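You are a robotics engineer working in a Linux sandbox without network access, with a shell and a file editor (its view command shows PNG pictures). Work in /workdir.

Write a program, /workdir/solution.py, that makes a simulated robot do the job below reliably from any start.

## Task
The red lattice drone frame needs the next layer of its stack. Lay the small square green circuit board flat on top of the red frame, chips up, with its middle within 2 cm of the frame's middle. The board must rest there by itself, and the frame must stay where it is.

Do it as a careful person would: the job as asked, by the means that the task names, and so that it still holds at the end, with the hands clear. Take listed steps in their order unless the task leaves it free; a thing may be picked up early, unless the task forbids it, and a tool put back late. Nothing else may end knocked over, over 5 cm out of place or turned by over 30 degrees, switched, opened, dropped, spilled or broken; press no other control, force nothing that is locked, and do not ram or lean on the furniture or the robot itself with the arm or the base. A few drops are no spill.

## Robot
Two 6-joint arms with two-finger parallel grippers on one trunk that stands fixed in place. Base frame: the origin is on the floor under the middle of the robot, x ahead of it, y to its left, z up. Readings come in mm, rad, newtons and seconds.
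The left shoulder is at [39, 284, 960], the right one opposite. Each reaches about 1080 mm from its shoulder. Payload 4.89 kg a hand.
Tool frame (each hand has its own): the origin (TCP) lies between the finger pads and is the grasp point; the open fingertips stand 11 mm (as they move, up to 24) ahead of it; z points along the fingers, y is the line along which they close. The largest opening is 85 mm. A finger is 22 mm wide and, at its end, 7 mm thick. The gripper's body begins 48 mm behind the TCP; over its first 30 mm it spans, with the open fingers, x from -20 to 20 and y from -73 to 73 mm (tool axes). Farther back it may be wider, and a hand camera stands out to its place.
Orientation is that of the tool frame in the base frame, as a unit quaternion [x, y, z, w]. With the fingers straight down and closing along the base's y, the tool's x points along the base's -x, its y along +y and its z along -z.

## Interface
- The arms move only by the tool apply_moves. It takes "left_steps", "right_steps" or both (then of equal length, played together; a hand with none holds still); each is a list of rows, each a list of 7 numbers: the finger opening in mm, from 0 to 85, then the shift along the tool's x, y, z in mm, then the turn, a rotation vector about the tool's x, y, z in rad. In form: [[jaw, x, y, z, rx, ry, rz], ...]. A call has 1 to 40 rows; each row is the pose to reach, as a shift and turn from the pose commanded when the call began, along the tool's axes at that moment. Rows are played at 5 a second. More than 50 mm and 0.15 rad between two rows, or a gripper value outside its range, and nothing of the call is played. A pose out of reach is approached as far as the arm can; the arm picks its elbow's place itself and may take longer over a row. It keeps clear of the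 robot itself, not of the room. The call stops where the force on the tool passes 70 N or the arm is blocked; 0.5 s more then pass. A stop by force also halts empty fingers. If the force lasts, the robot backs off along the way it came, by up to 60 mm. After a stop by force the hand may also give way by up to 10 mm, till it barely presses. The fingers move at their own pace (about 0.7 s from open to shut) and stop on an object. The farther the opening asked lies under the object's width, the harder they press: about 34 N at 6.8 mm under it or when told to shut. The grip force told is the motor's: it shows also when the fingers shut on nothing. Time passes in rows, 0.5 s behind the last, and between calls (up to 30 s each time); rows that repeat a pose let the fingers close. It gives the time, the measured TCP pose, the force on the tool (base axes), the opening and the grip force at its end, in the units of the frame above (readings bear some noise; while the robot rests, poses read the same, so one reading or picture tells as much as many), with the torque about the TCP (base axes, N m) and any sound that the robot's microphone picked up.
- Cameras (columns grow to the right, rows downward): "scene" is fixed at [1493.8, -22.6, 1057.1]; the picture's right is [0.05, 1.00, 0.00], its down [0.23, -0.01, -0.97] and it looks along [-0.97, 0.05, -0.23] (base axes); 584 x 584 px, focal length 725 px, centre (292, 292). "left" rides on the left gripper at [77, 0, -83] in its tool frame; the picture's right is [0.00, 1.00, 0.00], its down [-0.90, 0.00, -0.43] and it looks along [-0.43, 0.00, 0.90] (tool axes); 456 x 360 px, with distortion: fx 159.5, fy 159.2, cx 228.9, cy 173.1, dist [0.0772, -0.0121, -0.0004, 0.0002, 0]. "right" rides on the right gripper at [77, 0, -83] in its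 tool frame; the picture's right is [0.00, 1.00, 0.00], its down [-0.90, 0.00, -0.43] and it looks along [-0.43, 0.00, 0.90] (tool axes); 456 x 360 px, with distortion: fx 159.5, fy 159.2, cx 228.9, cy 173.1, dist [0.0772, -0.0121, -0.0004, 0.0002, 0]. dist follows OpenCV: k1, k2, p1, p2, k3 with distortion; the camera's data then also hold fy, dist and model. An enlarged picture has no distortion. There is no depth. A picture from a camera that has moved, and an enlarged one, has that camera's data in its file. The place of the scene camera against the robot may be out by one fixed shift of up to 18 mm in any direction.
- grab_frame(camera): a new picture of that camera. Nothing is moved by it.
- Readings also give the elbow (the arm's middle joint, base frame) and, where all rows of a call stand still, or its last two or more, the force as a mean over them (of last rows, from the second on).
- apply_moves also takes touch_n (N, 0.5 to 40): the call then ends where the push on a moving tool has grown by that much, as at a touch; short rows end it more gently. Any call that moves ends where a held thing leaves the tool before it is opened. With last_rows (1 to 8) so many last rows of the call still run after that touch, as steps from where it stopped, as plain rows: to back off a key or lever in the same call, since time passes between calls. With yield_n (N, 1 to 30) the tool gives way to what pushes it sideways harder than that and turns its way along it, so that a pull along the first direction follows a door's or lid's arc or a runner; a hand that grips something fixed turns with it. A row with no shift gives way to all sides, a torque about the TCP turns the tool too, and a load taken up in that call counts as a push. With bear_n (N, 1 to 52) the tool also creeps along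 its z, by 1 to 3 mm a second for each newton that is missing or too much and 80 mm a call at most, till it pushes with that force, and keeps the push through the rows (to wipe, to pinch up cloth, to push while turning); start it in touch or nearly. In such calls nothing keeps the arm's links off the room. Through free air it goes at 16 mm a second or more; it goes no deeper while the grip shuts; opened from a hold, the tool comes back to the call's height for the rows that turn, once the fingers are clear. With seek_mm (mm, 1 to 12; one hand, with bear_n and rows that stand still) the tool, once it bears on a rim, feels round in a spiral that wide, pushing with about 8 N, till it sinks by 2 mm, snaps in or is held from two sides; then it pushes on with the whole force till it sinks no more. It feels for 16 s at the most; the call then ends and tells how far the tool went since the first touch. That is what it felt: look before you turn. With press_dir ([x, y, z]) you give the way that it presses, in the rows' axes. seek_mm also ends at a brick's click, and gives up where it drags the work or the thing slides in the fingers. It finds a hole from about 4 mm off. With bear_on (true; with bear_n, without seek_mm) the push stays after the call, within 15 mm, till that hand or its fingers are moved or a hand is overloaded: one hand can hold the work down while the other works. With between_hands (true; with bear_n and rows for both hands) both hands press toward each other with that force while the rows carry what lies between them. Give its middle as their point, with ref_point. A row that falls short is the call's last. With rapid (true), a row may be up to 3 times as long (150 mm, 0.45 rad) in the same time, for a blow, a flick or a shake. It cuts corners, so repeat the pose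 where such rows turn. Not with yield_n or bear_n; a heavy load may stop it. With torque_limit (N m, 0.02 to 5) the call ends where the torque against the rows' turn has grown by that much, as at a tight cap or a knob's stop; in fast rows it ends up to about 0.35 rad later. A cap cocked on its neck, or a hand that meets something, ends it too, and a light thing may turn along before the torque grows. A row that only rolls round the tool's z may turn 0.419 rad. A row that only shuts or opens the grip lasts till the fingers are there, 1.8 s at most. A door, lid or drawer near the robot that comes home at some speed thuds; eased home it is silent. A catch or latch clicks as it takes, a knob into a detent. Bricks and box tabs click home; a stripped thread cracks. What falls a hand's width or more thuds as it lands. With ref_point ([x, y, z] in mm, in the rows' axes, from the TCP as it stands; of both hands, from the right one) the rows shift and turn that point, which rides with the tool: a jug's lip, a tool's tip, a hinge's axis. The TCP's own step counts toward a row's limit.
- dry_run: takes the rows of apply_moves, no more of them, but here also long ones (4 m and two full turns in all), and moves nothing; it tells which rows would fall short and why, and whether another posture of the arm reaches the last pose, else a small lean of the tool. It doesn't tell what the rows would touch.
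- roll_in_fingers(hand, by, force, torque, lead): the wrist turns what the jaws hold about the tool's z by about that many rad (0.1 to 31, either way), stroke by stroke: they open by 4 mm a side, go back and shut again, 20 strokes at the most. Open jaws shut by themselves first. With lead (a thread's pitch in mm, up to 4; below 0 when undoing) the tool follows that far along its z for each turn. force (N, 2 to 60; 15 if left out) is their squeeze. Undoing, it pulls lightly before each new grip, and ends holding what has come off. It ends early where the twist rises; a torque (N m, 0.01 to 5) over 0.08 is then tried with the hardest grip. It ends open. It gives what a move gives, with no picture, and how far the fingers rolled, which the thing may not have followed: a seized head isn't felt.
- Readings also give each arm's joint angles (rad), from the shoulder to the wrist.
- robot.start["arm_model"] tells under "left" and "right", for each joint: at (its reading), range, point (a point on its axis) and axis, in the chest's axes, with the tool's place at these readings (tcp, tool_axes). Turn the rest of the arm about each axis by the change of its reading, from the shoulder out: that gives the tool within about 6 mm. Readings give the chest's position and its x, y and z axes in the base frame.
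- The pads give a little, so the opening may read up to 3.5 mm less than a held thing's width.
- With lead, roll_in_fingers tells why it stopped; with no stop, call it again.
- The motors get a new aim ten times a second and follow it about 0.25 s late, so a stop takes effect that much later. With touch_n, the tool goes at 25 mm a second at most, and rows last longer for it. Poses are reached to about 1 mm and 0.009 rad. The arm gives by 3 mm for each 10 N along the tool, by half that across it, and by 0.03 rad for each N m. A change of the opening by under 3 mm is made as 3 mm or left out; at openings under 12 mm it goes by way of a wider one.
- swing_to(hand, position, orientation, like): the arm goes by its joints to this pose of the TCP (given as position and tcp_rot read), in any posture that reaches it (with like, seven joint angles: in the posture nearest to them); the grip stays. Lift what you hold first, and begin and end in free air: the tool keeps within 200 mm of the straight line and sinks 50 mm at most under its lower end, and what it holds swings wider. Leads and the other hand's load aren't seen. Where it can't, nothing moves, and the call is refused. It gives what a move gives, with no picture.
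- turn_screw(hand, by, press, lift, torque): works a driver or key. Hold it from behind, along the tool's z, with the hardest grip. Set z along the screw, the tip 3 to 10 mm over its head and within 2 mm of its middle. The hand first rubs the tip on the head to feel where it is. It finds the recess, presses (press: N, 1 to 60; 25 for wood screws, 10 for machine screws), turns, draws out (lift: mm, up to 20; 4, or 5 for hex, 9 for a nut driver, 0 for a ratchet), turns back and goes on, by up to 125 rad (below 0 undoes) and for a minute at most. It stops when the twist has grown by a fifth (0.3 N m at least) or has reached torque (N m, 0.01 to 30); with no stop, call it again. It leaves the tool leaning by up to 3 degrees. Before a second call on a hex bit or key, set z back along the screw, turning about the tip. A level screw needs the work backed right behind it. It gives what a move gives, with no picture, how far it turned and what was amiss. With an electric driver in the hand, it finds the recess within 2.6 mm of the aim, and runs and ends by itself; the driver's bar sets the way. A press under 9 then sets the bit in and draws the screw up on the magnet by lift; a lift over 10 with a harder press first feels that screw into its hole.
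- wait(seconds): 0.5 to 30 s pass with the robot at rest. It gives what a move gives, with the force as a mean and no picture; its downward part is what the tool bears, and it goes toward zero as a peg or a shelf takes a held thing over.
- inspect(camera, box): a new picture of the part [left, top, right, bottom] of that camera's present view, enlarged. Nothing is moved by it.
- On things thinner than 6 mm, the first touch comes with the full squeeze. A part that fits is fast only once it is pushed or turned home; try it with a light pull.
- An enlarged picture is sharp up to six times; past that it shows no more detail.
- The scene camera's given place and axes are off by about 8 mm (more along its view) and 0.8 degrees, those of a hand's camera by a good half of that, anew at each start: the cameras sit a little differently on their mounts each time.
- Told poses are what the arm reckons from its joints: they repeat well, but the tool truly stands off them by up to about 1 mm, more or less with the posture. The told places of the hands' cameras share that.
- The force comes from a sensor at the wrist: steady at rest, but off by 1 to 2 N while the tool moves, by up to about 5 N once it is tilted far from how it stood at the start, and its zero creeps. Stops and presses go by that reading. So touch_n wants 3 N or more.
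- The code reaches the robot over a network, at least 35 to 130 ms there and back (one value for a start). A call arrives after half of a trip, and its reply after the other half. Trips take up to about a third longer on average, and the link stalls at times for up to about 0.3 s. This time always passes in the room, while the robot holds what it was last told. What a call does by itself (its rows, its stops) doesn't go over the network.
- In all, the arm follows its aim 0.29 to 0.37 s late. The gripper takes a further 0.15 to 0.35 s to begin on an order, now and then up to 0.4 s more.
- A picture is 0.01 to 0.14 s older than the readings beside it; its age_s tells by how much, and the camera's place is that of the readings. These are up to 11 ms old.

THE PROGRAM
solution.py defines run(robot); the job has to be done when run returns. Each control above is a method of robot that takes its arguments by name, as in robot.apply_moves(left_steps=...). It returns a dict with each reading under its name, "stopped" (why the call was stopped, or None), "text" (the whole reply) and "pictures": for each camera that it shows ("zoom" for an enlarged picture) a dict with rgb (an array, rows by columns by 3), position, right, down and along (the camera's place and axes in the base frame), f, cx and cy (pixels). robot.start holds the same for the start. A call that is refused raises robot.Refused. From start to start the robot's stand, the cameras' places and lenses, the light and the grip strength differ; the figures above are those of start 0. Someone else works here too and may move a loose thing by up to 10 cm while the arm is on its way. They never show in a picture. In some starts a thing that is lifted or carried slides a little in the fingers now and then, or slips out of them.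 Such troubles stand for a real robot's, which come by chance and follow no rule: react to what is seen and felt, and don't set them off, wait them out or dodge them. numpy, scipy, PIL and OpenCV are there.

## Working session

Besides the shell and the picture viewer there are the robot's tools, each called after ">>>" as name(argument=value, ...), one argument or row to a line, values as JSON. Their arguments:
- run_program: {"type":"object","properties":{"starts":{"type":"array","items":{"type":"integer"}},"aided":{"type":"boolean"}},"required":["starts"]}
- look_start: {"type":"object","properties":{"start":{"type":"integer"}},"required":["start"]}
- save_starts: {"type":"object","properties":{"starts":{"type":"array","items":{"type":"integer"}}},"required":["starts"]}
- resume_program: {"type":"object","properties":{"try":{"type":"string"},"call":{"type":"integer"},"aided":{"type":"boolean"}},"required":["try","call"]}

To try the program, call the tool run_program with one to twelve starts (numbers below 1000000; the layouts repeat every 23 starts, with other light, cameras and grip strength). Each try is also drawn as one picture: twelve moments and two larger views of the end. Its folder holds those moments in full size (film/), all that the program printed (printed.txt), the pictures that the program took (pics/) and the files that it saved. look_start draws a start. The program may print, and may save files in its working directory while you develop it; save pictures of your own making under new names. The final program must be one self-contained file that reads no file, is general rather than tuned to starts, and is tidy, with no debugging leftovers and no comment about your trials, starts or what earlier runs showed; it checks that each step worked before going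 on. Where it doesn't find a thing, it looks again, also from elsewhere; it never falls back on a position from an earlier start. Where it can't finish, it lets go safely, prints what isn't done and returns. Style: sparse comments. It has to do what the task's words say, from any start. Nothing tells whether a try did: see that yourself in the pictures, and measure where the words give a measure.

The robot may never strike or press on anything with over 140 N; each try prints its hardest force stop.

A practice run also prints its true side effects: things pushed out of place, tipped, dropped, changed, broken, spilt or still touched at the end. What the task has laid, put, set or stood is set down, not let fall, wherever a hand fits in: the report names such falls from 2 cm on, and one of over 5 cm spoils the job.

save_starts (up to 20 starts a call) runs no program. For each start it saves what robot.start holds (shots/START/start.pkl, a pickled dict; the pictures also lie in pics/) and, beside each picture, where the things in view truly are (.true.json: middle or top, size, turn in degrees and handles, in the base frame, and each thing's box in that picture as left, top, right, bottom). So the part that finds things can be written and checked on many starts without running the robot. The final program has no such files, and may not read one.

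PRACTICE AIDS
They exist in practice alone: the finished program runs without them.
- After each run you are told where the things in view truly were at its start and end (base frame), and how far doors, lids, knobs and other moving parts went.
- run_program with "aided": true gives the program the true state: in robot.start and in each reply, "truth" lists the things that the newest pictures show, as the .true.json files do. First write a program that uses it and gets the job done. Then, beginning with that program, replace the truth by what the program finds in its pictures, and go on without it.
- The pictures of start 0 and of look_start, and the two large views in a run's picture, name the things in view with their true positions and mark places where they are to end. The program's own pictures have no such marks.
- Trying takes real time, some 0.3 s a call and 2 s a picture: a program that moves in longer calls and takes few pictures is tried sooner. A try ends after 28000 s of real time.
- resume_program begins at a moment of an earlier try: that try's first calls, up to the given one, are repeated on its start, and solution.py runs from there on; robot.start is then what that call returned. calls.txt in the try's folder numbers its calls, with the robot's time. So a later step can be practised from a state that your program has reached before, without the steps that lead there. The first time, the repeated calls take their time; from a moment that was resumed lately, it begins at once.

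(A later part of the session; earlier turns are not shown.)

```bash
cd /workdir && cat main.py
```

```text
def bare_bench(view):
    """Where the picture shows smooth, bright wood and nothing on it."""
    r, g, b = view.channels()
    wood = (r > 0.58 * np.percentile(r, 97)) & (r > g - 8) & (g > b - 8) & (r - g < 0.36 * r)
    edges = np.max([ndimage.gaussian_gradient_magnitude(c, 1.0) for c in (r, g, b)], axis=0)
    return (wood & (edges < 0.035 * r)).astype(np.float32)


class Setback(Exception):
    """A step did not work; the job goes on from what is seen next."""


def fingertips(opening):
    """How far the fingertips stand ahead of the TCP at this opening."""
    return np.interp(opening, [0, 30, 42, 50, 60, 70, 85], [24.1, 23.7, 22.8, 21.4, 19.1, 16.4, 11.1])


def finger_ends(opening, margin=0.0):
    """Points on the end faces of both fingers, in the tool frame."""
    return np.array([(x, side * (opening / 2 + y), fingertips(opening)) for side in (-1, 1)
                     for x in np.linspace(-11 - margin, 11 + margin, 7) for y in np.linspace(-margin, 7 + margin, 4)])


def pointing_down(heading):
    """Tool axes with the fingers down and the hand camera looking along this heading."""
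    return about_z(heading) @ np.diag([-1.0, 1.0, -1.0])


def descent(pose):
    """The way down that keeps the fingers beside what lies between them."""
    return unit(pose.R[2, 1] * pose.R[:, 1] - UP)


def edge_grasp(board, quarter, lean, slide, follow_slope):
    """Tool pose with the closed fingertips level with the underside of two opposite edges of the board."""
    along, across, normal = (board.R @ about_z(quarter * np.pi / 2)).T
    closing = across if follow_slope else unit(np.cross(UP, along))
    down = unit(closing[2] * closing - UP)
    R = np.column_stack([np.cross(closing, down), closing, down]) @ about_y(lean)
    corner = [-9 * np.clip(normal @ R[:, 0] / 0.35, -1, 1), 0, fingertips(BOARD_SIDE)]
    return Pose(board.p + slide * along + BOARD_SIDE / 2 * abs(normal @ closing) * down - R @ corner, R)


class Hand:
    def __init__(self, job, side):
        self.job, self.robot, self.side = job, job.robot, side
        start = self.robot.start
        model = start["arm_model"][side]
        points, axes = np.array(model["point"], float), np.array(model["axis"], float)
        self.base = np.array(start["chest position"], float) + points[0] @ np.array(start["chest axes"], float)
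        across = np.eye(3) - np.outer(axes[1], axes[1])
        self.length = sum(np.linalg.norm(across @ (points[b] - points[a])) for a, b in ((1, 3), (3, 4)))
        self.offset = (points[5] - points[0]) @ axes[1]
        self.tool = (model["tcp"] - points[5]) @ model["tool_axes"][2]
        self.wrist = np.linalg.norm(np.cross(model["tcp"] - points[5], model["tool_axes"][2]))
        view = View(start["pictures"][side])
        self.mount = self.pose.inv() @ Pose(view.origin, view.axes)
        self.camera_shift = np.zeros(3)
        self.calibrated = False
        self.jaw = 85.0
        self.missed_aim = None
        self.parked = False
        self.grip = None

    @property
    def pose(self):
        last = self.job.last
        return Pose(np.array(last[self.side + "_position"], float),
                    Rot.from_quat(last[self.side + "_tcp_rot"]).as_matrix())

    @property
    def width(self):
        return self.job.last[self.side + "_grip_width"]

    def heading_to(self, point):
        return np.arctan2(point[1] - self.base[1], point[0] - self.base[0])

    def twist(self, pose):
        """How far the tool is rolled from its easiest direction."""
        return wrap(np.arctan2(-pose.R[0, 1], pose.R[1, 1]) - self.heading_to(pose.p))

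    def reaches(self, pose):
        """Whether the arm gets to this pose with its elbow still bent and its wrist well above the fingers."""
        wrist = pose.p - self.tool * pose.R[:, 2] - self.base
        out = np.sqrt(max(wrist[0] ** 2 + wrist[1] ** 2 - self.offset ** 2, 0))
        fingers = about_z(np.arctan2(self.offset, out) - np.arctan2(wrist[1], wrist[0])) @ pose.R[:, 2]
        pitch = np.arctan2(fingers[0], -fingers[2])
        span = np.hypot(out - self.wrist * np.cos(pitch), wrist[2] - self.wrist * np.sin(pitch))
        rise = self.wrist * np.sin(pitch) - self.tool * pose.R[2, 2]
        return 0.3 * self.length < span < 0.99 * self.length and rise > 100 and abs(self.twist(pose)) < 2.6

    def works_at(self, pose):
        """Whether the hand can come down to this pose with its body and camera clear of low clutter."""
        upright = -pose.R[2, 2] > np.cos(np.radians(40)) and -pose.R[2, 0] < np.sin(np.radians(27))
        return upright and self.reaches(pose) and self.reaches(pose.shifted(60 * UP))

    def play(self, goal, shares, jaw=None, **options):
        """Go the given shares of the straight way to goal; tells whether the call was stopped."""
        self.jaw = self.jaw if jaw is None else float(jaw)
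        self.parked = False
        way = (self.missed_aim or self.pose).inv() @ goal
        step = np.r_[way.p, Rot.from_matrix(way.R).as_rotvec()]
        rows = [[self.jaw, *(step * share).tolist()] for share in shares]
        self.job.last = self.robot.apply_moves(**{self.side + "_steps": rows}, **options)
        log("play", self.side, goal.p, self.pose.p, self.width, self.job.last[self.side + "_force"], len(rows), self.job.last["time_s"], (self.job.last["stopped"] or "")[:70])
        stopped = self.job.last["stopped"] is not None
        self.missed_aim = None if stopped or alike(self.pose, goal, 6, 0.08) else goal
        if self.grip is not None and self.width < BOARD_SIDE - 4.5:
            self.grip = None
            self.job.board_place = np.r_[self.pose.p[:2], self.job.bench]
            raise Setback("the board left the fingers")
        return stopped

    def move(self, goal, jaw=None, speed=220.0):
        way = (self.missed_aim or self.pose).inv() @ goal
        seconds = max(np.linalg.norm(way.p) / speed, Rot.from_matrix(way.R).magnitude() / 0.65)
        t = np.linspace(0, 1, int(np.clip(np.ceil(5 * 1.6 * seconds), 2, 38)) + 1)[1:]
        if self.play(goal, [*(0.5 - 0.5 * np.cos(np.pi * t)), 1.0], jaw) or self.missed_aim:
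            raise Setback(f"the {self.side} hand did not get to its place")

    def travel(self, goal, height, jaw=None, speed=220.0):
        """Go to goal, moving sideways only at or above this height."""
        here = self.pose
        if here.p[2] < height - 2:
            self.move(here.shifted((height - here.p[2]) * UP), speed=speed)
        over = goal.shifted(max(height - goal.p[2], 0) * UP)
        turn = self.twist(goal) + self.heading_to(goal.p) - self.twist(here) - self.heading_to(here.p)
        if abs(turn) > 2.7:
            self.move(Pose((self.pose.p + over.p) / 2, about_z(turn / 2) @ here.R), jaw, speed)
        self.move(over, jaw, speed)
        if goal.p[2] < height - 2:
            self.move(goal, speed=speed)

    def feel(self, way):
        """Go slowly this way until something is touched; tells whether it was."""
        rows = int(np.clip(np.linalg.norm(way) / 2.5, 2, 40))
        return self.play(self.pose.shifted(way), np.linspace(0, 1, rows + 1)[1:], touch_n=4.0)

    def set_jaw(self, jaw, shift=(0, 0, 0)):
        self.play(self.pose.shifted(shift), [0.5, 1, 1, 1, 1, 1], jaw)

    def let_go(self):
        self.job.board_place = (self.pose @ self.grip).p
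        self.grip = None
        self.set_jaw(BOARD_SIDE + 12)

    def corrected(self, pic):
        view = View(pic)
        view.origin = view.origin + self.pose.R @ self.camera_shift
        return view

    def view(self):
        return self.corrected(self.robot.grab_frame(camera=self.side)["pictures"][self.side])

    def zoom(self, point, radius):
        """An enlarged picture of what lies within radius of point."""
        view = View(self.robot.start["pictures"][self.side])
        camera = self.pose @ self.mount.shifted(self.camera_shift)
        view.origin, view.axes = camera.p, camera.R
        half = np.clip(radius * view.f / max(view.depth(point), 50.0), 20, view.size.min() / 2)
        centre = np.clip(view.project(point), half, view.size - half)
        box = [int(v) for v in np.r_[centre - half, centre + half]]
        return self.corrected(self.robot.inspect(camera=self.side, box=box)["pictures"]["zoom"])

    def viewpoint(self, point, height, turn):
        """A pose at this height, within reach, from which the camera looks at point."""
        heading = self.heading_to(point)
        back = 0.48 * (height + 83 - point[2]) - 77
        pose = Pose(np.r_[point[:2], height] - about_z(heading + turn)[:, 0] * back, pointing_down(heading + turn))
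        for _ in range(25):
            if self.reaches(pose):
                return pose
            pose = pose.shifted(-10 * about_z(heading)[:, 0])
        return None

    def track_board(self, expected):
        """The board's pose if it lies near the expected one, which stands where it shows but can't be measured."""
        view = self.zoom(expected.p, 48)
        found = fit_board(view, expected.p)
        log("track", expected.p, found and (found[0].p, np.degrees([found[0].yaw, found[0].tilt]), found[1:]))
        if found is not None:
            board = max((found[0] @ Pose(np.zeros(3), about_z(k * np.pi / 2)) for k in range(4)),
                        key=lambda pose: np.trace(pose.R.T @ expected.R))
            if np.linalg.norm(board.p - expected.p) < 30:
                return Pose(board.p, expected.R) if alike(board, expected, 30, np.radians(4)) else board
        elif view.sample(green_mask(view).astype(np.float32), expected.apply(BOARD_FACE)).mean() > 0.3:
            return expected
        raise Setback("the board is not where it should be")

    def check_grip(self):
        """Measure how the board lies in the fingers."""
        self.grip = self.pose.inv() @ self.track_board(self.pose @ self.grip)

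    def hang(self, R):
        """How far the lowest part of the fingers and their load is below the TCP with these tool axes."""
        return -(np.vstack([finger_ends(BOARD_SIDE), self.grip.apply(BOARD_CORNERS)]) @ R[2]).min()


class Job:
    ROUNDS = 30
    CARRY = 49.0
    LEVEL = np.radians(6.5)
    TURN_LEANS = np.radians([62, 42])

    def __init__(self, robot):
        self.robot, self.last = robot, robot.start
        self.hands = [Hand(self, side) for side in ("left", "right")]
        self.high = max(hand.pose.p[2] for hand in self.hands)
        self.surveys = []
        self.bench = None
        self.frame = None
        self.board_place = None
        self.failed_grasps = []
        self.failed_spots = []

    def nearest_hand(self, point):
        return min(self.hands, key=lambda hand: flat_distance(hand.base, point))

    def travel_height(self):
        return self.high if self.bench is None else self.bench + 100

    def park(self, hand):
        if not hand.parked:
            place = np.r_[hand.base[:2] + [450, 60 * np.sign(hand.base[1])], self.high]
            hand.travel(Pose(place, pointing_down(0)), self.travel_height(), jaw=85)
            hand.parked = True

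    def bring(self, hand, pose, jaw):
        """Take this empty hand to pose, with the other one out of the way."""
        self.park(next(other for other in self.hands if other is not hand))
        hand.travel(pose, self.travel_height(), jaw=jaw)

    def look(self, hand, point, height, turn=0.0):
        """A picture of point from above, or None if this hand can't get there."""
        pose = hand.viewpoint(point, height, turn)
        if pose is None:
            return None
        self.bring(hand, pose, 85)
        return hand.view()

    def search_views(self):
        """Fresh pictures: first from where the cameras are, then from a sweep over the bench."""
        yield View(self.robot.grab_frame(camera="scene")["pictures"]["scene"])
        for hand in self.hands:
            yield hand.view()
        for hand in self.hands:
            for ahead, aside in ((750, 60), (900, 300), (550, 300), (550, 60)):
                view = self.look(hand, np.array([ahead, aside * np.sign(hand.base[1]), self.high - 230]), self.high)
                if view is not None:
                    yield view

    def find_frame(self):
        for view in self.search_views():
            for place in frame_sightings(view):
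                if place[2] < self.high - 60 and self.examine_frame(place):
                    return
        raise Setback("the red frame was not found")

    def examine_frame(self, place):
        for turn in (0.0, 0.5, -0.5):
            hand, aim = self.nearest_hand(place), place
            view = self.look(hand, aim, self.high if self.bench is None else self.bench + 190, turn)
            place = view and min(frame_sightings(view), key=lambda p: flat_distance(p, aim), default=None)
            if place is None:
                return False
            self.frame = fit_frame(hand.zoom(place, 110), place, 24, keep_height=False)
            if self.frame is not None:
                log("frame", self.frame.p, np.degrees(self.frame.yaw))
                self.bench = self.frame.p[2] if self.bench is None else self.bench
                self.surveys.append(view)
                return True
        return False

    def track_frame(self, hand, keep_height):
        near = np.r_[self.frame.p[:2], self.bench]
        view = hand.zoom(near, 120)
        self.frame = fit_frame(view, near, 20, keep_height) or fit_frame(view, near, 110, keep_height)
        if self.frame is None:
            raise Setback("the frame is no longer where it was seen")
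        log("frame", self.frame.p, np.degrees(self.frame.yaw))

    def find_board(self):
        """The hand that sees the board, the board's pose and whether its chips are up."""
        found = self.board_place is not None and self.examine_board(self.board_place)
        if found:
            return found
        for view in self.search_views():
            for place in board_sightings(view, self.bench):
                found = self.examine_board(place)
                if found:
                    return found
        raise Setback("the green board was not found")

    def examine_board(self, place):
        for turn in (0.0, 0.0, 1.5, -1.5, 2.5, -2.5):
            hand, aim = self.nearest_hand(self.frame.p), place
            pose = hand.viewpoint(aim, self.bench + 130, turn)
            if pose is None or flat_distance(pose.p, aim) > 130:
                hand = self.nearest_hand(aim)
            view = self.look(hand, aim, self.bench + 130, turn)
            place = view and min(board_sightings(view, self.bench), key=lambda p: flat_distance(p, aim), default=None)
            if place is None or flat_distance(place, aim) > 200:
                return None
            found = flat_distance(place, aim) < 45 and fit_board(hand.zoom(place, 48), place)
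            log("board", hand.side, place, found and (found[0].p, np.degrees([found[0].yaw, found[0].tilt]), found[1:]))
            if found:
                board, chips_up = found[:2]
                self.board_place = board.p
                self.surveys.append(view)
                return hand, Pose(board.p, about_z(board.yaw)) if board.tilt < self.LEVEL else board, chips_up
        return None

    def room(self, places):
        """How far these places on the bench are from anything that is not bare bench."""
        bare = np.any([view.sample(bare_bench(view), BENCH_GRID + self.bench * UP) > 0.9 for view in self.surveys], 0)
        flecks, _ = ndimage.label(~bare)
        bare |= np.bincount(flecks.ravel())[flecks] <= 4
        cells = (np.reshape(places, (-1, 3)) - BENCH_GRID[0, 0])[:, :2] / GRID_STEP
        return GRID_STEP * ndimage.map_coordinates(ndimage.distance_transform_edt(bare), cells.T, order=1)

    def seat_pose(self, hand, grip):
        """The easiest tool pose that holds the board diagonally on the rails, or None."""
        seat = np.r_[self.frame.apply(SEAT)[:2], self.bench + SEAT[2]]
        poses = [Pose(seat, about_z(self.frame.yaw + np.pi / 4 + k * np.pi / 2)) @ grip.inv() for k in range(4)]
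        return min(filter(hand.works_at, poses), key=lambda pose: abs(hand.twist(pose)), default=None)

    def best_grasp(self, viewer, board):
        """The hand and pose that take the board with the least lean, twist and clutter under the fingers."""
        view = self.surveys[-1]
        bare = bare_bench(view)
        ways = product(range(4), np.radians([0, 8, -8, 16, -16, 24, -24]), (0, 9, -9), {True, board.tilt == 0})
        options = []
        for quarter, lean, slide, follow_slope in ways:
            pose = edge_grasp(board, quarter, lean, slide, follow_slope)
            buried = board.tilt > 0 and self.bench - pose.apply(finger_ends(BOARD_SIDE + 10))[:, 2].min()
            cost = (8 * (1 - view.sample(bare, pose.apply(finger_ends(BOARD_SIDE + 8, 3))).mean())
                    + 6 * abs(lean) + abs(slide) / 8 + 4 * abs(pose.R[2, 1]) + 12 * abs(board.R[:, 2] @ pose.R[:, 1])
                    + 2 * max(buried, 0) + 6 * sum(same_grasp(pose, old) for old in self.failed_grasps))
            for hand in self.hands:
                if hand.works_at(pose):
                    detour = self.seat_pose(hand, pose.inv() @ board) is None
                    options.append((cost + 0.6 * abs(hand.twist(pose)) + 4 * detour + 2 * (hand is not viewer), hand, pose))
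        if not options:
            raise Setback("the board is out of reach")
        cost, hand, pose = min(options, key=lambda option: option[0])
        log("grasp", hand.side, cost, pose.p, np.degrees(Rot.from_matrix(pose.R @ np.diag([-1, 1, -1])).as_euler("ZYX")))
        return hand, pose

    def pick(self, hand, board, grasp):
        """Take the board by two edges, going down by touch, and check that it comes along."""
        opening, doubt = (52.0, 2.5) if hand.calibrated else (64.0, 20.0)
        growth = (fingertips(BOARD_SIDE) - fingertips(opening)) * grasp.R[:, 2]
        down = descent(grasp)
        above = growth - (doubt + 15) * down
        self.bring(hand, grasp.shifted(above - 10 * down), opening)
        for _ in range(4):
            seen = hand.track_board(board)
            if not alike(seen, board, 25, np.radians(8)):
                raise Setback("the board has been moved")
            grasp, board = grasp.shifted(seen.p - board.p), board.shifted(seen.p - board.p)
            if np.linalg.norm(np.cross(grasp.p + above - hand.pose.p, down)) < 1.2:
                break
            hand.move(grasp.shifted(above))

        self.failed_grasps.append(grasp)
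        on_bench = board.tilt == 0 and abs(board.p[2] - self.bench) < 2 * doubt
        deeper = doubt + (5 if on_bench or board.tilt > np.radians(35) else 1)
        touched = hand.feel(grasp.p + growth + deeper * down - hand.pose.p)
        log("depth", (hand.pose.p - growth - grasp.p) @ down, touched)
        if (grasp.p + growth - hand.pose.p) @ down > doubt:
            raise Setback("a finger met something beside the board")
        hand.set_jaw(BOARD_SIDE - 7, 0.5 * down - growth)
        if abs(hand.width - BOARD_SIDE) > 3.5:
            raise Setback("the fingers did not close on the board's edges")
        board = hand.track_board(board)
        if touched and on_bench and not hand.calibrated:
            board = self.calibrate(hand, board)
        hand.grip = hand.pose.inv() @ board
        hand.move(hand.pose.shifted(-12 * down), speed=80)
        hand.check_grip()
        self.failed_grasps.pop()

    def calibrate(self, hand, board):
        """Correct the camera's place from a board that lies on the bench, held by fingers that touch it."""
        self.bench = hand.pose.apply(finger_ends(BOARD_SIDE))[:, 2].min()
        closing = hand.pose.R[:, 1]
        shift = (self.bench - board.p[2]) * UP + (hand.pose.p - board.p) @ closing * closing
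        hand.camera_shift, hand.calibrated = hand.pose.R.T @ shift, True
        log("calibrated", self.bench, hand.camera_shift)
        return board.shifted(shift)

    def carry(self, hand, goal):
        """Bring the board over goal, just above the things on the bench."""
        height = self.bench + self.CARRY + max(hand.hang(hand.pose.R), hand.hang(goal.R))
        hand.travel(goal.shifted(max(height - goal.p[2], 0) * UP), height, speed=160)

    def set_down(self, hand, goal, doubt):
        """Lower the board until it is borne at about goal, and let go."""
        early = hand.hang(goal.R) - (goal.p[2] - goal.apply(hand.grip.apply(BOARD_CORNERS))[:, 2].min())
        if hand.pose.p[2] > goal.p[2] + early + doubt + 12:
            hand.move(goal.shifted((early + doubt + 4) * UP), speed=120)
        touched = hand.feel(goal.p - doubt * UP - hand.pose.p)
        log("set down", hand.pose.p - goal.p, early, touched)
        if not touched or hand.pose.p[2] > goal.p[2] + early + doubt:
            raise Setback("the board did not come to rest at the height expected")
        hand.let_go()

    def lay(self, hand):
        """Bring the board over the rails, line it up by sight and set it down; tells whether this grip allows it."""
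        for attempt in range(8):
            goal = self.seat_pose(hand, hand.grip)
            protrusion = -hand.grip.inv().apply(finger_ends(BOARD_SIDE))[:, 2].min()
            log("lay", protrusion, goal and goal.p)
            if goal is None or protrusion > 8:
                return False
            if attempt and alike(hand.pose, Pose(np.r_[goal.p[:2], hand.pose.p[2]], goal.R), 2, 0.06):
                self.set_down(hand, goal, 6)
                return True
            self.carry(hand, goal)
            self.track_frame(hand, keep_height=True)
            hand.check_grip()
        raise Setback("the board could not be lined up with the frame")

    def set_aside(self, hand, room_wanted):
        """Put the board on bare bench that both hands reach, as nearly level as the hand can."""
        board = hand.pose @ hand.grip
        places = BENCH_GRID[::2, ::2].reshape(-1, 3) + self.bench * UP
        room = self.room(places)
        cost = np.linalg.norm(places - board.p, axis=1) - 10 * np.minimum(room, room_wanted)
        cost += 0 if self.frame is None else np.linalg.norm(places - self.frame.p, axis=1)
        levelling = Rot.align_vectors([UP], [board.R[:, 2]])[0].as_rotvec()
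        for place in places[room > 40][np.argsort(cost[room > 40])]:
            if (any(flat_distance(place, old) < 50 for old in self.failed_spots)
                    or not all(other.reaches(Pose(place + 130 * UP, pointing_down(0))) for other in self.hands)):
                continue
            for share, turn in product((1, 0.7, 0.4, 0), (0, 0.8, -0.8)):
                R = about_z(turn) @ Rot.from_rotvec(share * levelling).as_matrix() @ board.R
                goal = Pose(place - (BOARD_CORNERS @ R[2]).min() * UP, R) @ hand.grip.inv()
                if hand.works_at(goal):
                    log("aside", place, self.room(place), share, turn)
                    self.failed_spots.append(place)
                    self.carry(hand, goal)
                    self.set_down(hand, goal, 8 if hand.calibrated else 20)
                    self.failed_spots.pop()
                    return
        raise Setback("no free place on the bench is within reach")

    def turn_over(self, hand, board):
        """Take the board from one side, stand it just past upright and let it lie down on its other face."""
        grasps = [edge_grasp(board, quarter, self.TURN_LEANS[0], 0, True) for quarter in range(4)]
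        grasps = [pose for pose in grasps if hand.reaches(pose) and hand.reaches(pose.shifted(90 * UP))]
        if not grasps:
            raise Setback("the board can't be turned over where it lies")
        grasp = min(grasps, key=lambda pose: abs(hand.twist(pose)) + sum(same_grasp(pose, old) for old in self.failed_grasps))
        self.pick(hand, board, grasp)
        hand.move(hand.pose.shifted(20 * UP), speed=100)
        start = hand.pose @ hand.grip
        for share in (1 / 3, 2 / 3, 1):
            turn = Rot.from_rotvec(-share * self.TURN_LEANS.sum() * grasp.R[:, 1]).as_matrix()
            hand.move(Pose(start.p, turn @ start.R) @ hand.grip.inv())
        self.set_down(hand, hand.pose.shifted((self.bench + hand.hang(hand.pose.R) - hand.pose.p[2]) * UP), 8)

    def seated(self, hand, board):
        """Whether the board lies flat on top of the frame, near its middle."""
        if board.tilt > 0 or flat_distance(board.p, self.frame.p) > 120 or board.p[2] < self.bench + 15:
            return False
        self.track_frame(hand, keep_height=False)
        offset = self.frame.inv().apply(board.p)
        log("seated", offset)
        return np.linalg.norm(offset[:2]) < 14 and abs(offset[2] - SEAT[2]) < 8

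    def step(self):
        """Take the board one stage further; tells whether it was found lying where it belongs."""
        if self.frame is None:
            self.find_frame()
        viewer, board, chips_up = self.find_board()
        if chips_up and self.seated(viewer, board):
            return True
        if not chips_up and board.tilt == 0 and self.room(board.p)[0] > 95:
            self.turn_over(viewer, board)
            return False
        hand, grasp = self.best_grasp(viewer, board)
        if not chips_up:
            self.surveys.append(self.look(hand, np.array([520.0, 0.0, self.bench]), self.high))
        self.pick(hand, board, grasp)
        if not (chips_up and self.lay(hand)):
            self.set_aside(hand, 65 if chips_up else 140)
        return False

    def free_hands(self):
        """Put down what is still held and draw low hands up, clear of the bench."""
        for hand in self.hands:
            if hand.grip is not None:
                self.set_aside(hand, 65)
            if hand.pose.p[2] < self.travel_height() - 2 and self.bench is not None:
                if hand.jaw < BOARD_SIDE:
                    hand.set_jaw(BOARD_SIDE + 10)
                hand.move(hand.pose.shifted(-25 * descent(hand.pose)), speed=100)

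    def lower_and_release(self):
        for hand in self.hands:
            if hand.grip is not None:
                hand.feel((self.bench - hand.pose.p[2]) * UP)
                hand.let_go()

    def attempt(self, action, *arguments):
        try:
            return action(*arguments)
        except (Setback, self.robot.Refused) as setback:
            print("Setback:", setback)
            return False

    def run(self):
        done = False
        for _ in range(self.ROUNDS):
            done = self.attempt(lambda: self.free_hands() or self.step())
            if done:
                break
        for action in (self.free_hands, self.lower_and_release):
            self.attempt(action)
        for hand in self.hands:
            self.attempt(self.park, hand)
        print("Done: the board lies on top of the frame." if done else "Not done: the board is not on the frame.")


def run(robot):
    Job(robot).run()
```

```bash
cd /workdir && cat dev.py; ls runs | tail -20
```

```text
np.set_printoptions(precision=1, suppress=True, linewidth=200)
_LOG = open('log.txt', 'w')
def log(*a):
    _print(*[np.round(x, 2) if isinstance(x, (float, np.floating)) else x for x in a], file=_LOG, flush=True)

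INJECT = 0      # mean carried distance between test releases; 0 = none
REPEAT = 1
class Spy:
    def __init__(s, robot):
        s._r = robot; s.start = robot.start; s.Refused = robot.Refused; s.rec = []; s.seen = {}
        s.last = robot.start; s.n = 0; s.mean = INJECT
        s.rng = np.random.default_rng(int(abs(robot.start['left_position'][0] * 1000 + robot.start['right_position'][1] * 10)))
        s.note(robot.start)
    def note(s, r):
        for t in r.get('truth') or []:
            v = (t.get('centre'), t.get('yaw'), t.get('tilt'), t.get('foot_top_z'))
            key = t['name']
            if key in ('speed controller board', 'red printed frame', 'olive printed frame', 'failed print', 'action camera', 'black case'):
                if s.seen.get(key) != v:
                    if key in s.seen or key[0] in 'sr': log('    TRUTH', key[:5], *v)
                    s.seen[key] = v
    def inject(s, k):
        name = 'left_steps' if 'left_steps' in k else 'right_steps'
        rows = np.array(k[name]); side = name.split('_')[0]
        if not s.mean or rows[0, 0] > 36 or 'touch_n' in k or abs(s.last[side + '_grip_width'] - 42) > 3: return None
        R = Rot.from_quat(s.last[side + '_tcp_rot']).as_matrix()
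        d = np.linalg.norm((rows[:, 1:4] @ R.T)[:, :2], axis=1)
        at = s.rng.exponential(s.mean)
        if d[-1] < 40 or at > d[-1]: return None
        i = int(np.searchsorted(d, at))
        rows = rows[:i + 4].copy(); rows[i:, 0] = 49
        s._r.apply_moves(**{name: rows.tolist()})
        log('INJECTED')
        return s._r.apply_moves(**{name: [[35, 0, 0, 0, 0, 0, 0]] * 5})
    def __getattr__(s, name):
        f = getattr(s._r, name)
        def g(**k):
            r = (name == 'apply_moves' and s.inject(k)) or f(**k); s.note(r)
            if name == 'apply_moves':
                s.last = r
                for line in r['text'].splitlines():
                    if not line.startswith(('time_s', 'left_', 'right_', 'chest', 'left joints', 'right joints', 'stopped')): log('    TEXT', line)
            else:
                s.rec.append((name, k, r['pictures'], dict(s.seen))); log('    PIC', len(s.rec) - 1, name)
            return r
        return g

_print = print
def print(*a, **k):
    _print(*a, **k)
    _print('PRINT', *a, file=_LOG, flush=True)
def run(robot):
    import pickle
    spy = Spy(robot)
    try:
        job = Job(spy)
        job.run()
    finally:
        pickle.dump(spy.rec, open('rec.pkl', 'wb'))
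008_start16
008_start17
008_start2
008_start5
008_start7
008_start8
008_start9
009_start10
009_start13
010_start0
011_start1
011_start10
011_start12
011_start13
012_start0
012_start1
012_start10
012_start12
012_start13
012_start15
```

```bash
cd /workdir && cut -c1-220 runs/012_start1/log.txt | grep -v "no free place" | head -150
```

```text
    TRUTH speed [820.0, -100.0, 753.0] 0.0 0 [750.0, 756.0]
    TRUTH red p [875.0, 221.0, 769.0] 0.0 0 [749.0, 790.0]
    PIC 0 grab_frame
play right [ 641.  -153.9  983.2] [ 641.3 -153.8  983.1] 85.1 [0.3, 0.1, -1.5] 3 1.4 
play right [ 510.  -479.9  983.2] [ 510.  -479.7  983.6] 85.1 [0.1, 1.3, -0.3] 14 5.0 
play left [858.  226.8 983.2] [857.8 226.8 982.6] 85.1 [-0.4, -0.3, 0.1] 12 8.1 
    PIC 1 grab_frame
    PIC 2 inspect
frame [870.3 217.4 740.7] 0.6
    PIC 3 grab_frame
play left [783.4 -84.9 870.7] [782.8 -85.1 870.4] 85.1 [0.2, 0.3, 0.4] 14 12.1 
    PIC 4 grab_frame
    PIC 5 inspect
board left [815.3 -99.7 743.7] (array([ 817.1, -100.7,  740. ]), array([-179.8,    0.9]), (True, np.float64(0.2124392107530798)))
grasp left 3.82 [ 817.5 -100.7  763. ] [ 0.2 -8.   0. ]
play left [ 818.1 -100.6  840.7] [ 817.6 -100.6  840.9] 64.4 [0.2, -0.2, 0.2] 9 15.1 
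play left [ 818.1 -100.6  803.3] [ 818.7 -100.1  803.5] 64.4 [0.3, -0.5, 0.2] 3 16.5 
    PIC 6 inspect
track [ 817.1 -100.7  740. ] (array([ 817.7, -102.5,  742.6]), array([0.3, 1.4]), (True, np.float64(0.25948098893764426)))
play left [ 818.8 -102.5  795.9] [ 818.8 -102.1  796. ] 64.4 [0.4, -0.4, 0.5] 3 18.0 
    PIC 7 inspect
track [ 817.7 -102.5  742.6] (array([ 817.4, -102.3,  742.7]), array([0.4, 1.1]), (True, np.float64(0.24012235720932154)))
play left [ 818.4 -102.3  740.1] [ 818.6 -102.4  768.8] 64.4 [0.3, 0.0, 1.0] 22 21.5 stopped in row 14 (left hand): the force on the tool changed by as muc
depth -7.74 True
    TRUTH speed [820.0, -102.0, 753.0] 1.0 0 [750.0, 756.0]
play left [ 817.9 -102.4  773. ] [ 817.5 -102.2  773. ] 41.6 [0.3, 0.0, -0.5] 6 24.1 
    PIC 8 inspect
track [ 817.4 -102.3  742.7] (array([ 817.6, -104.7,  743.1]), array([0.7, 0.9]), (True, np.float64(0.25972598821287246)))
    TRUTH speed [820.0, -102.0, 764.0] 1.0 0 [761.0, 767.0]
play left [ 817.5 -102.2  785. ] [ 817.8 -102.2  784.7] 41.6 [0.4, -0.3, -1.2] 3 25.6 
    PIC 9 inspect
track [ 817.9 -104.7  754.8] (array([ 817.6, -104.6,  754.2]), array([0.5, 0.9]), (True, np.float64(0.2444243807066752)))
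lay -6.39 [867.1 221.9 811.2]
    TRUTH speed [820.0, -102.0, 800.0] 1.0 0 [797.0, 803.0]
play left [ 817.8 -102.2  820.2] [ 818.2 -102.3  820.6] 41.6 [0.5, -0.2, -0.8] 3 27.1 
    TRUTH speed [838.0, 7.0, 777.0] -11.0 3 [773.0, 781.0]
    TRUTH olive [824.0, 23.0, 762.0] 0.0 2 [745.0, 779.0]
play left [867.1 221.9 820.2] [843.   69.1 819.9] 35.2 [0.3, -1.0, -0.4] 18 29.5 stopped in row 9 (left hand): the held thing left the tool; the comman
PRINT Setback: the board left the fingers
play left [843.   69.1 819.9] [843.   69.6 820.1] 52.0 [0.7, -0.5, -0.3] 6 31.9 
play left [843.   69.6 845.1] [843.1  69.5 845.4] 52.0 [0.5, -0.2, -0.9] 3 33.2 
play left [820.   79.4 870.7] [819.6  79.1 870.8] 85.1 [0.6, -0.2, -0.6] 3 34.5 
    PIC 10 grab_frame
board left [843.2  -8.5 743.7] False
play left [822.4   3.  870.7] [821.8   2.9 870.7] 85.1 [0.2, 0.3, 0.3] 4 36.3 
    PIC 11 grab_frame
    PIC 12 inspect
board left [842.4   3.  743.7] (array([833.4,   6.6, 768.1]), array([169.9,   3.1]), (True, np.float64(0.15854026911447963)))
grasp left 6.27 [833.4   6.6 790.9] [-100.1    0.     0. ]
play left [833.4   6.6 840.7] [833.8   6.6 840.7] 63.9 [0.0, -0.2, 0.4] 17 40.8 
play left [833.4   6.6 831.2] [833.8   6.6 830.9] 63.9 [0.2, 0.1, 0.2] 3 42.1 
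    PIC 13 inspect
track [833.4   6.6 768.1] (array([836.4,  11.6, 768.8]), array([169.9,   4.4]), (True, np.float64(0.23529073997356503)))
play left [836.4  11.6 821.8] [836.4  11.7 821.1] 63.9 [0.1, -0.7, 0.6] 3 43.6 
    PIC 14 inspect
track [836.4  11.6 768.8] (array([836.4,  11.6, 768.7]), array([170. ,   4.1]), (True, np.float64(0.22821915418702635)))
    TRUTH speed [839.0, 6.0, 777.0] -10.0 3 [773.0, 781.0]
    TRUTH olive [825.0, 22.0, 762.0] 0.0 2 [745.0, 779.0]
play left [836.4  11.6 761.8] [836.1  11.3 788.7] 63.9 [0.3, 0.0, -0.1] 23 47.5 stopped in row 15 (left hand): the force on the tool changed by as muc
depth -1.95 True
    TRUTH speed [838.0, 6.0, 777.0] -9.0 2 [773.0, 781.0]
    TRUTH olive [831.0, 21.0, 762.0] 0.0 2 [745.0, 779.0]
play left [836.1  11.3 793. ] [835.9  11.5 793.4] 49.9 [0.5, -0.4, 0.1] 6 49.4 
PRINT Setback: the fingers did not close on the board's edges
play left [835.9  11.5 793.4] [835.9  11.5 793.4] 51.5 [0.7, -0.2, -0.3] 6 51.4 
play left [835.9  11.5 818.4] [836.2  11.3 818.2] 52.0 [0.0, -0.9, -0.1] 4 52.9 
play left [836.2  11.3 840.7] [836.1  11.3 840.6] 52.0 [0.8, -0.1, -0.5] 3 54.2 
play left [822.8  12.3 870.7] [823.5  12.4 871.3] 84.9 [0.4, -0.2, -0.4] 17 58.4 
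    PIC 15 grab_frame
    PIC 16 inspect
board left [842.2   0.6 743.7] (array([833.3,   5.7, 768.2]), array([171.2,   1.7]), (True, np.float64(0.17152347588630026)))
grasp left 6.23 [833.3   5.7 791. ] [-98.8   0.    0. ]
play left [833.3   5.7 840.7] [832.8   5.5 840.2] 63.9 [-0.2, -0.3, 0.1] 17 62.8 
play left [833.3   5.7 831.2] [832.9   6.3 831.7] 63.9 [-0.1, -0.1, 0.2] 3 64.2 
    PIC 17 inspect
track [833.3   5.7 768.2] (array([836.2,  10.9, 769.1]), array([171.7,   3.2]), (True, np.float64(0.21736700478662238)))
play left [836.2  10.9 822.2] [836.8  10.9 821.9] 63.9 [-0.2, -0.4, 0.5] 3 65.7 
    PIC 18 inspect
track [836.2  10.9 769.1] (array([836.3,  11. , 769.3]), array([171.5,   3.3]), (True, np.float64(0.23078007853798285)))
    TRUTH speed [839.0, 6.0, 777.0] -9.0 2 [773.0, 781.0]
play left [836.3  11.  762.4] [835.8  10.5 781.9] 63.9 [-0.4, 0.1, 1.2] 23 70.1 stopped in row 18 (left hand): the force on the tool changed by as muc
depth 5.47 True
    TRUTH speed [839.0, 5.0, 780.0] -6.0 7 [773.0, 786.0]
    TRUTH olive [832.0, 21.0, 765.0] 3.0 6 [740.0, 790.0]
play left [835.8  10.5 786.2] [837.   10.6 789.7] 52.4 [0.8, 0.7, 5.4] 6 72.1 
PRINT Setback: the fingers did not close on the board's edges
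    TRUTH speed [839.0, 6.0, 777.0] -6.0 2 [773.0, 781.0]
    TRUTH olive [831.0, 21.0, 762.0] 3.0 2 [745.0, 779.0]
play left [837.   10.6 789.7] [836.7  10.6 789.9] 52.4 [0.1, 0.0, -0.4] 6 74.4 
play left [836.6  10.6 814.9] [836.7  10.7 811.1] 52.4 [0.0, -0.6, -0.9] 3 75.8 
play left [836.7  10.7 840.7] [836.6  10.7 840.7] 52.4 [0.3, 0.0, -0.5] 3 77.1 
play left [822.7  11.4 870.7] [822.8  11.  870.5] 85.1 [0.3, -0.2, -0.7] 17 81.2 
    PIC 19 grab_frame
    PIC 20 inspect
board left [842.9   0.9 743.7] (array([834. ,   6. , 767.9]), array([174.7,   1.6]), (True, np.float64(0.17180973032387659)))
grasp left 6.73 [834.    6.  790.7] [-5.3  0.   0. ]
play left [834.    6.  840.7] [834.1   5.9 841. ] 64.4 [-0.2, -0.7, 0.5] 6 83.5 
play left [834.   6. 831.] [833.9   5.9 831.4] 64.4 [-0.2, -0.3, 0.5] 3 84.9 
    PIC 21 inspect
track [834.    6.  767.9] (array([834.3,   4. , 768.7]), array([174.5,   2. ]), (True, np.float64(0.20113525621802578)))
play left [834.3   4.  821.7] [834.2   3.9 821.3] 64.4 [-0.1, -0.2, 0.2] 3 86.4 
    PIC 22 inspect
track [834.3   4.  768.7] (array([834.6,   4. , 768.8]), array([174.5,   2. ]), (True, np.float64(0.21144754881625866)))
    TRUTH speed [839.0, 7.0, 779.0] -6.0 4 [774.0, 783.0]
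    TRUTH olive [831.0, 21.0, 763.0] 3.0 4 [742.0, 784.0]
play left [834.6   4.  761.9] [834.5   4.6 790.8] 64.4 [0.1, 0.1, 1.9] 23 90.1 stopped in row 15 (left hand): the force on the tool changed by as muc
depth -3.94 True
    TRUTH speed [839.0, 4.0, 778.0] -7.0 4 [774.0, 783.0]
    TRUTH olive [830.0, 9.0, 763.0] 3.0 3 [743.0, 783.0]
play left [834.5   4.6 795.1] [834.3   4.4 795.3] 42.1 [0.3, 0.7, 2.4] 6 92.7 
    PIC 23 inspect
track [834.6   4.  768.8] (array([834.6,   1.6, 769.9]), array([-6.4,  4.2]), (True, np.float64(0.2536985900535001)))
calibrated 772.27 [ 0.   2.9 -2.4]
    TRUTH speed [839.0, 4.0, 790.0] -7.0 4 [785.0, 794.0]
    TRUTH olive [829.0, 8.0, 762.0] 4.0 2 [745.0, 779.0]
play left [834.3   4.4 807.3] [834.    4.3 806.6] 42.1 [-0.2, -0.3, -0.2] 3 94.2 
    PIC 24 inspect
track [834.7   4.3 783.6] (array([834.9,   4.3, 783.5]), array([-6.3,  4.3]), (True, np.float64(0.2442502243870022)))
lay 1.95 [863.2 219.8 835.3]
    TRUTH speed [839.0, 4.0, 830.0] -7.0 4 [825.0, 834.0]
play left [834.    4.3 846.3] [834.    4.4 846.8] 42.1 [0.2, -0.3, -0.6] 3 95.7 
    TRUTH speed [867.0, 218.0, 828.0] -45.0 0 [825.0, 831.0]
play left [863.2 219.8 846.3] [862.7 220.5 845.4] 42.1 [0.5, -0.1, 0.1] 12 98.8 
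    PIC 25 inspect
frame [1003.7  124.   291.4] 174.47
    TRUTH speed [867.0, 218.0, 829.0] -45.0 0 [825.0, 832.0]
    PIC 26 inspect
track [864.8 221.1 822.4] (array([865.3, 220.3, 821.3]), array([-44. ,   0.9]), (True, np.float64(0.2678933430105257)))
lay 0.88 None
    TRUTH speed [867.0, 218.0, 795.0] -45.0 0 [792.0, 798.0]
play left [862.7 220.5 772.3] [862.5 220.1 812.1] 42.1 [0.2, 0.2, 1.2] 29 104.7 stopped in row 16 (left hand): the force on the tool changed by as muc
    TRUTH speed [867.0, 218.0, 792.0] -43.0 2 [788.0, 795.0]
    TRUTH red p [874.0, 221.0, 769.0] 0.0 0 [749.0, 790.0]
play left [862.5 220.1 812.1] [862.4 220.  812.1] 54.1 [0.2, 0.0, 0.4] 6 107.0 
play left [862.4 220.  872.3] [862.6 220.1 872. ] 54.1 [0.4, 0.0, -0.5] 4 108.5 
play left [510.  480.1 983.2] [509.9 480.3 982.2] 84.9 [0.2, -0.5, -0.3] 18 112.9 
PRINT Not done: the board is not on the frame.
```

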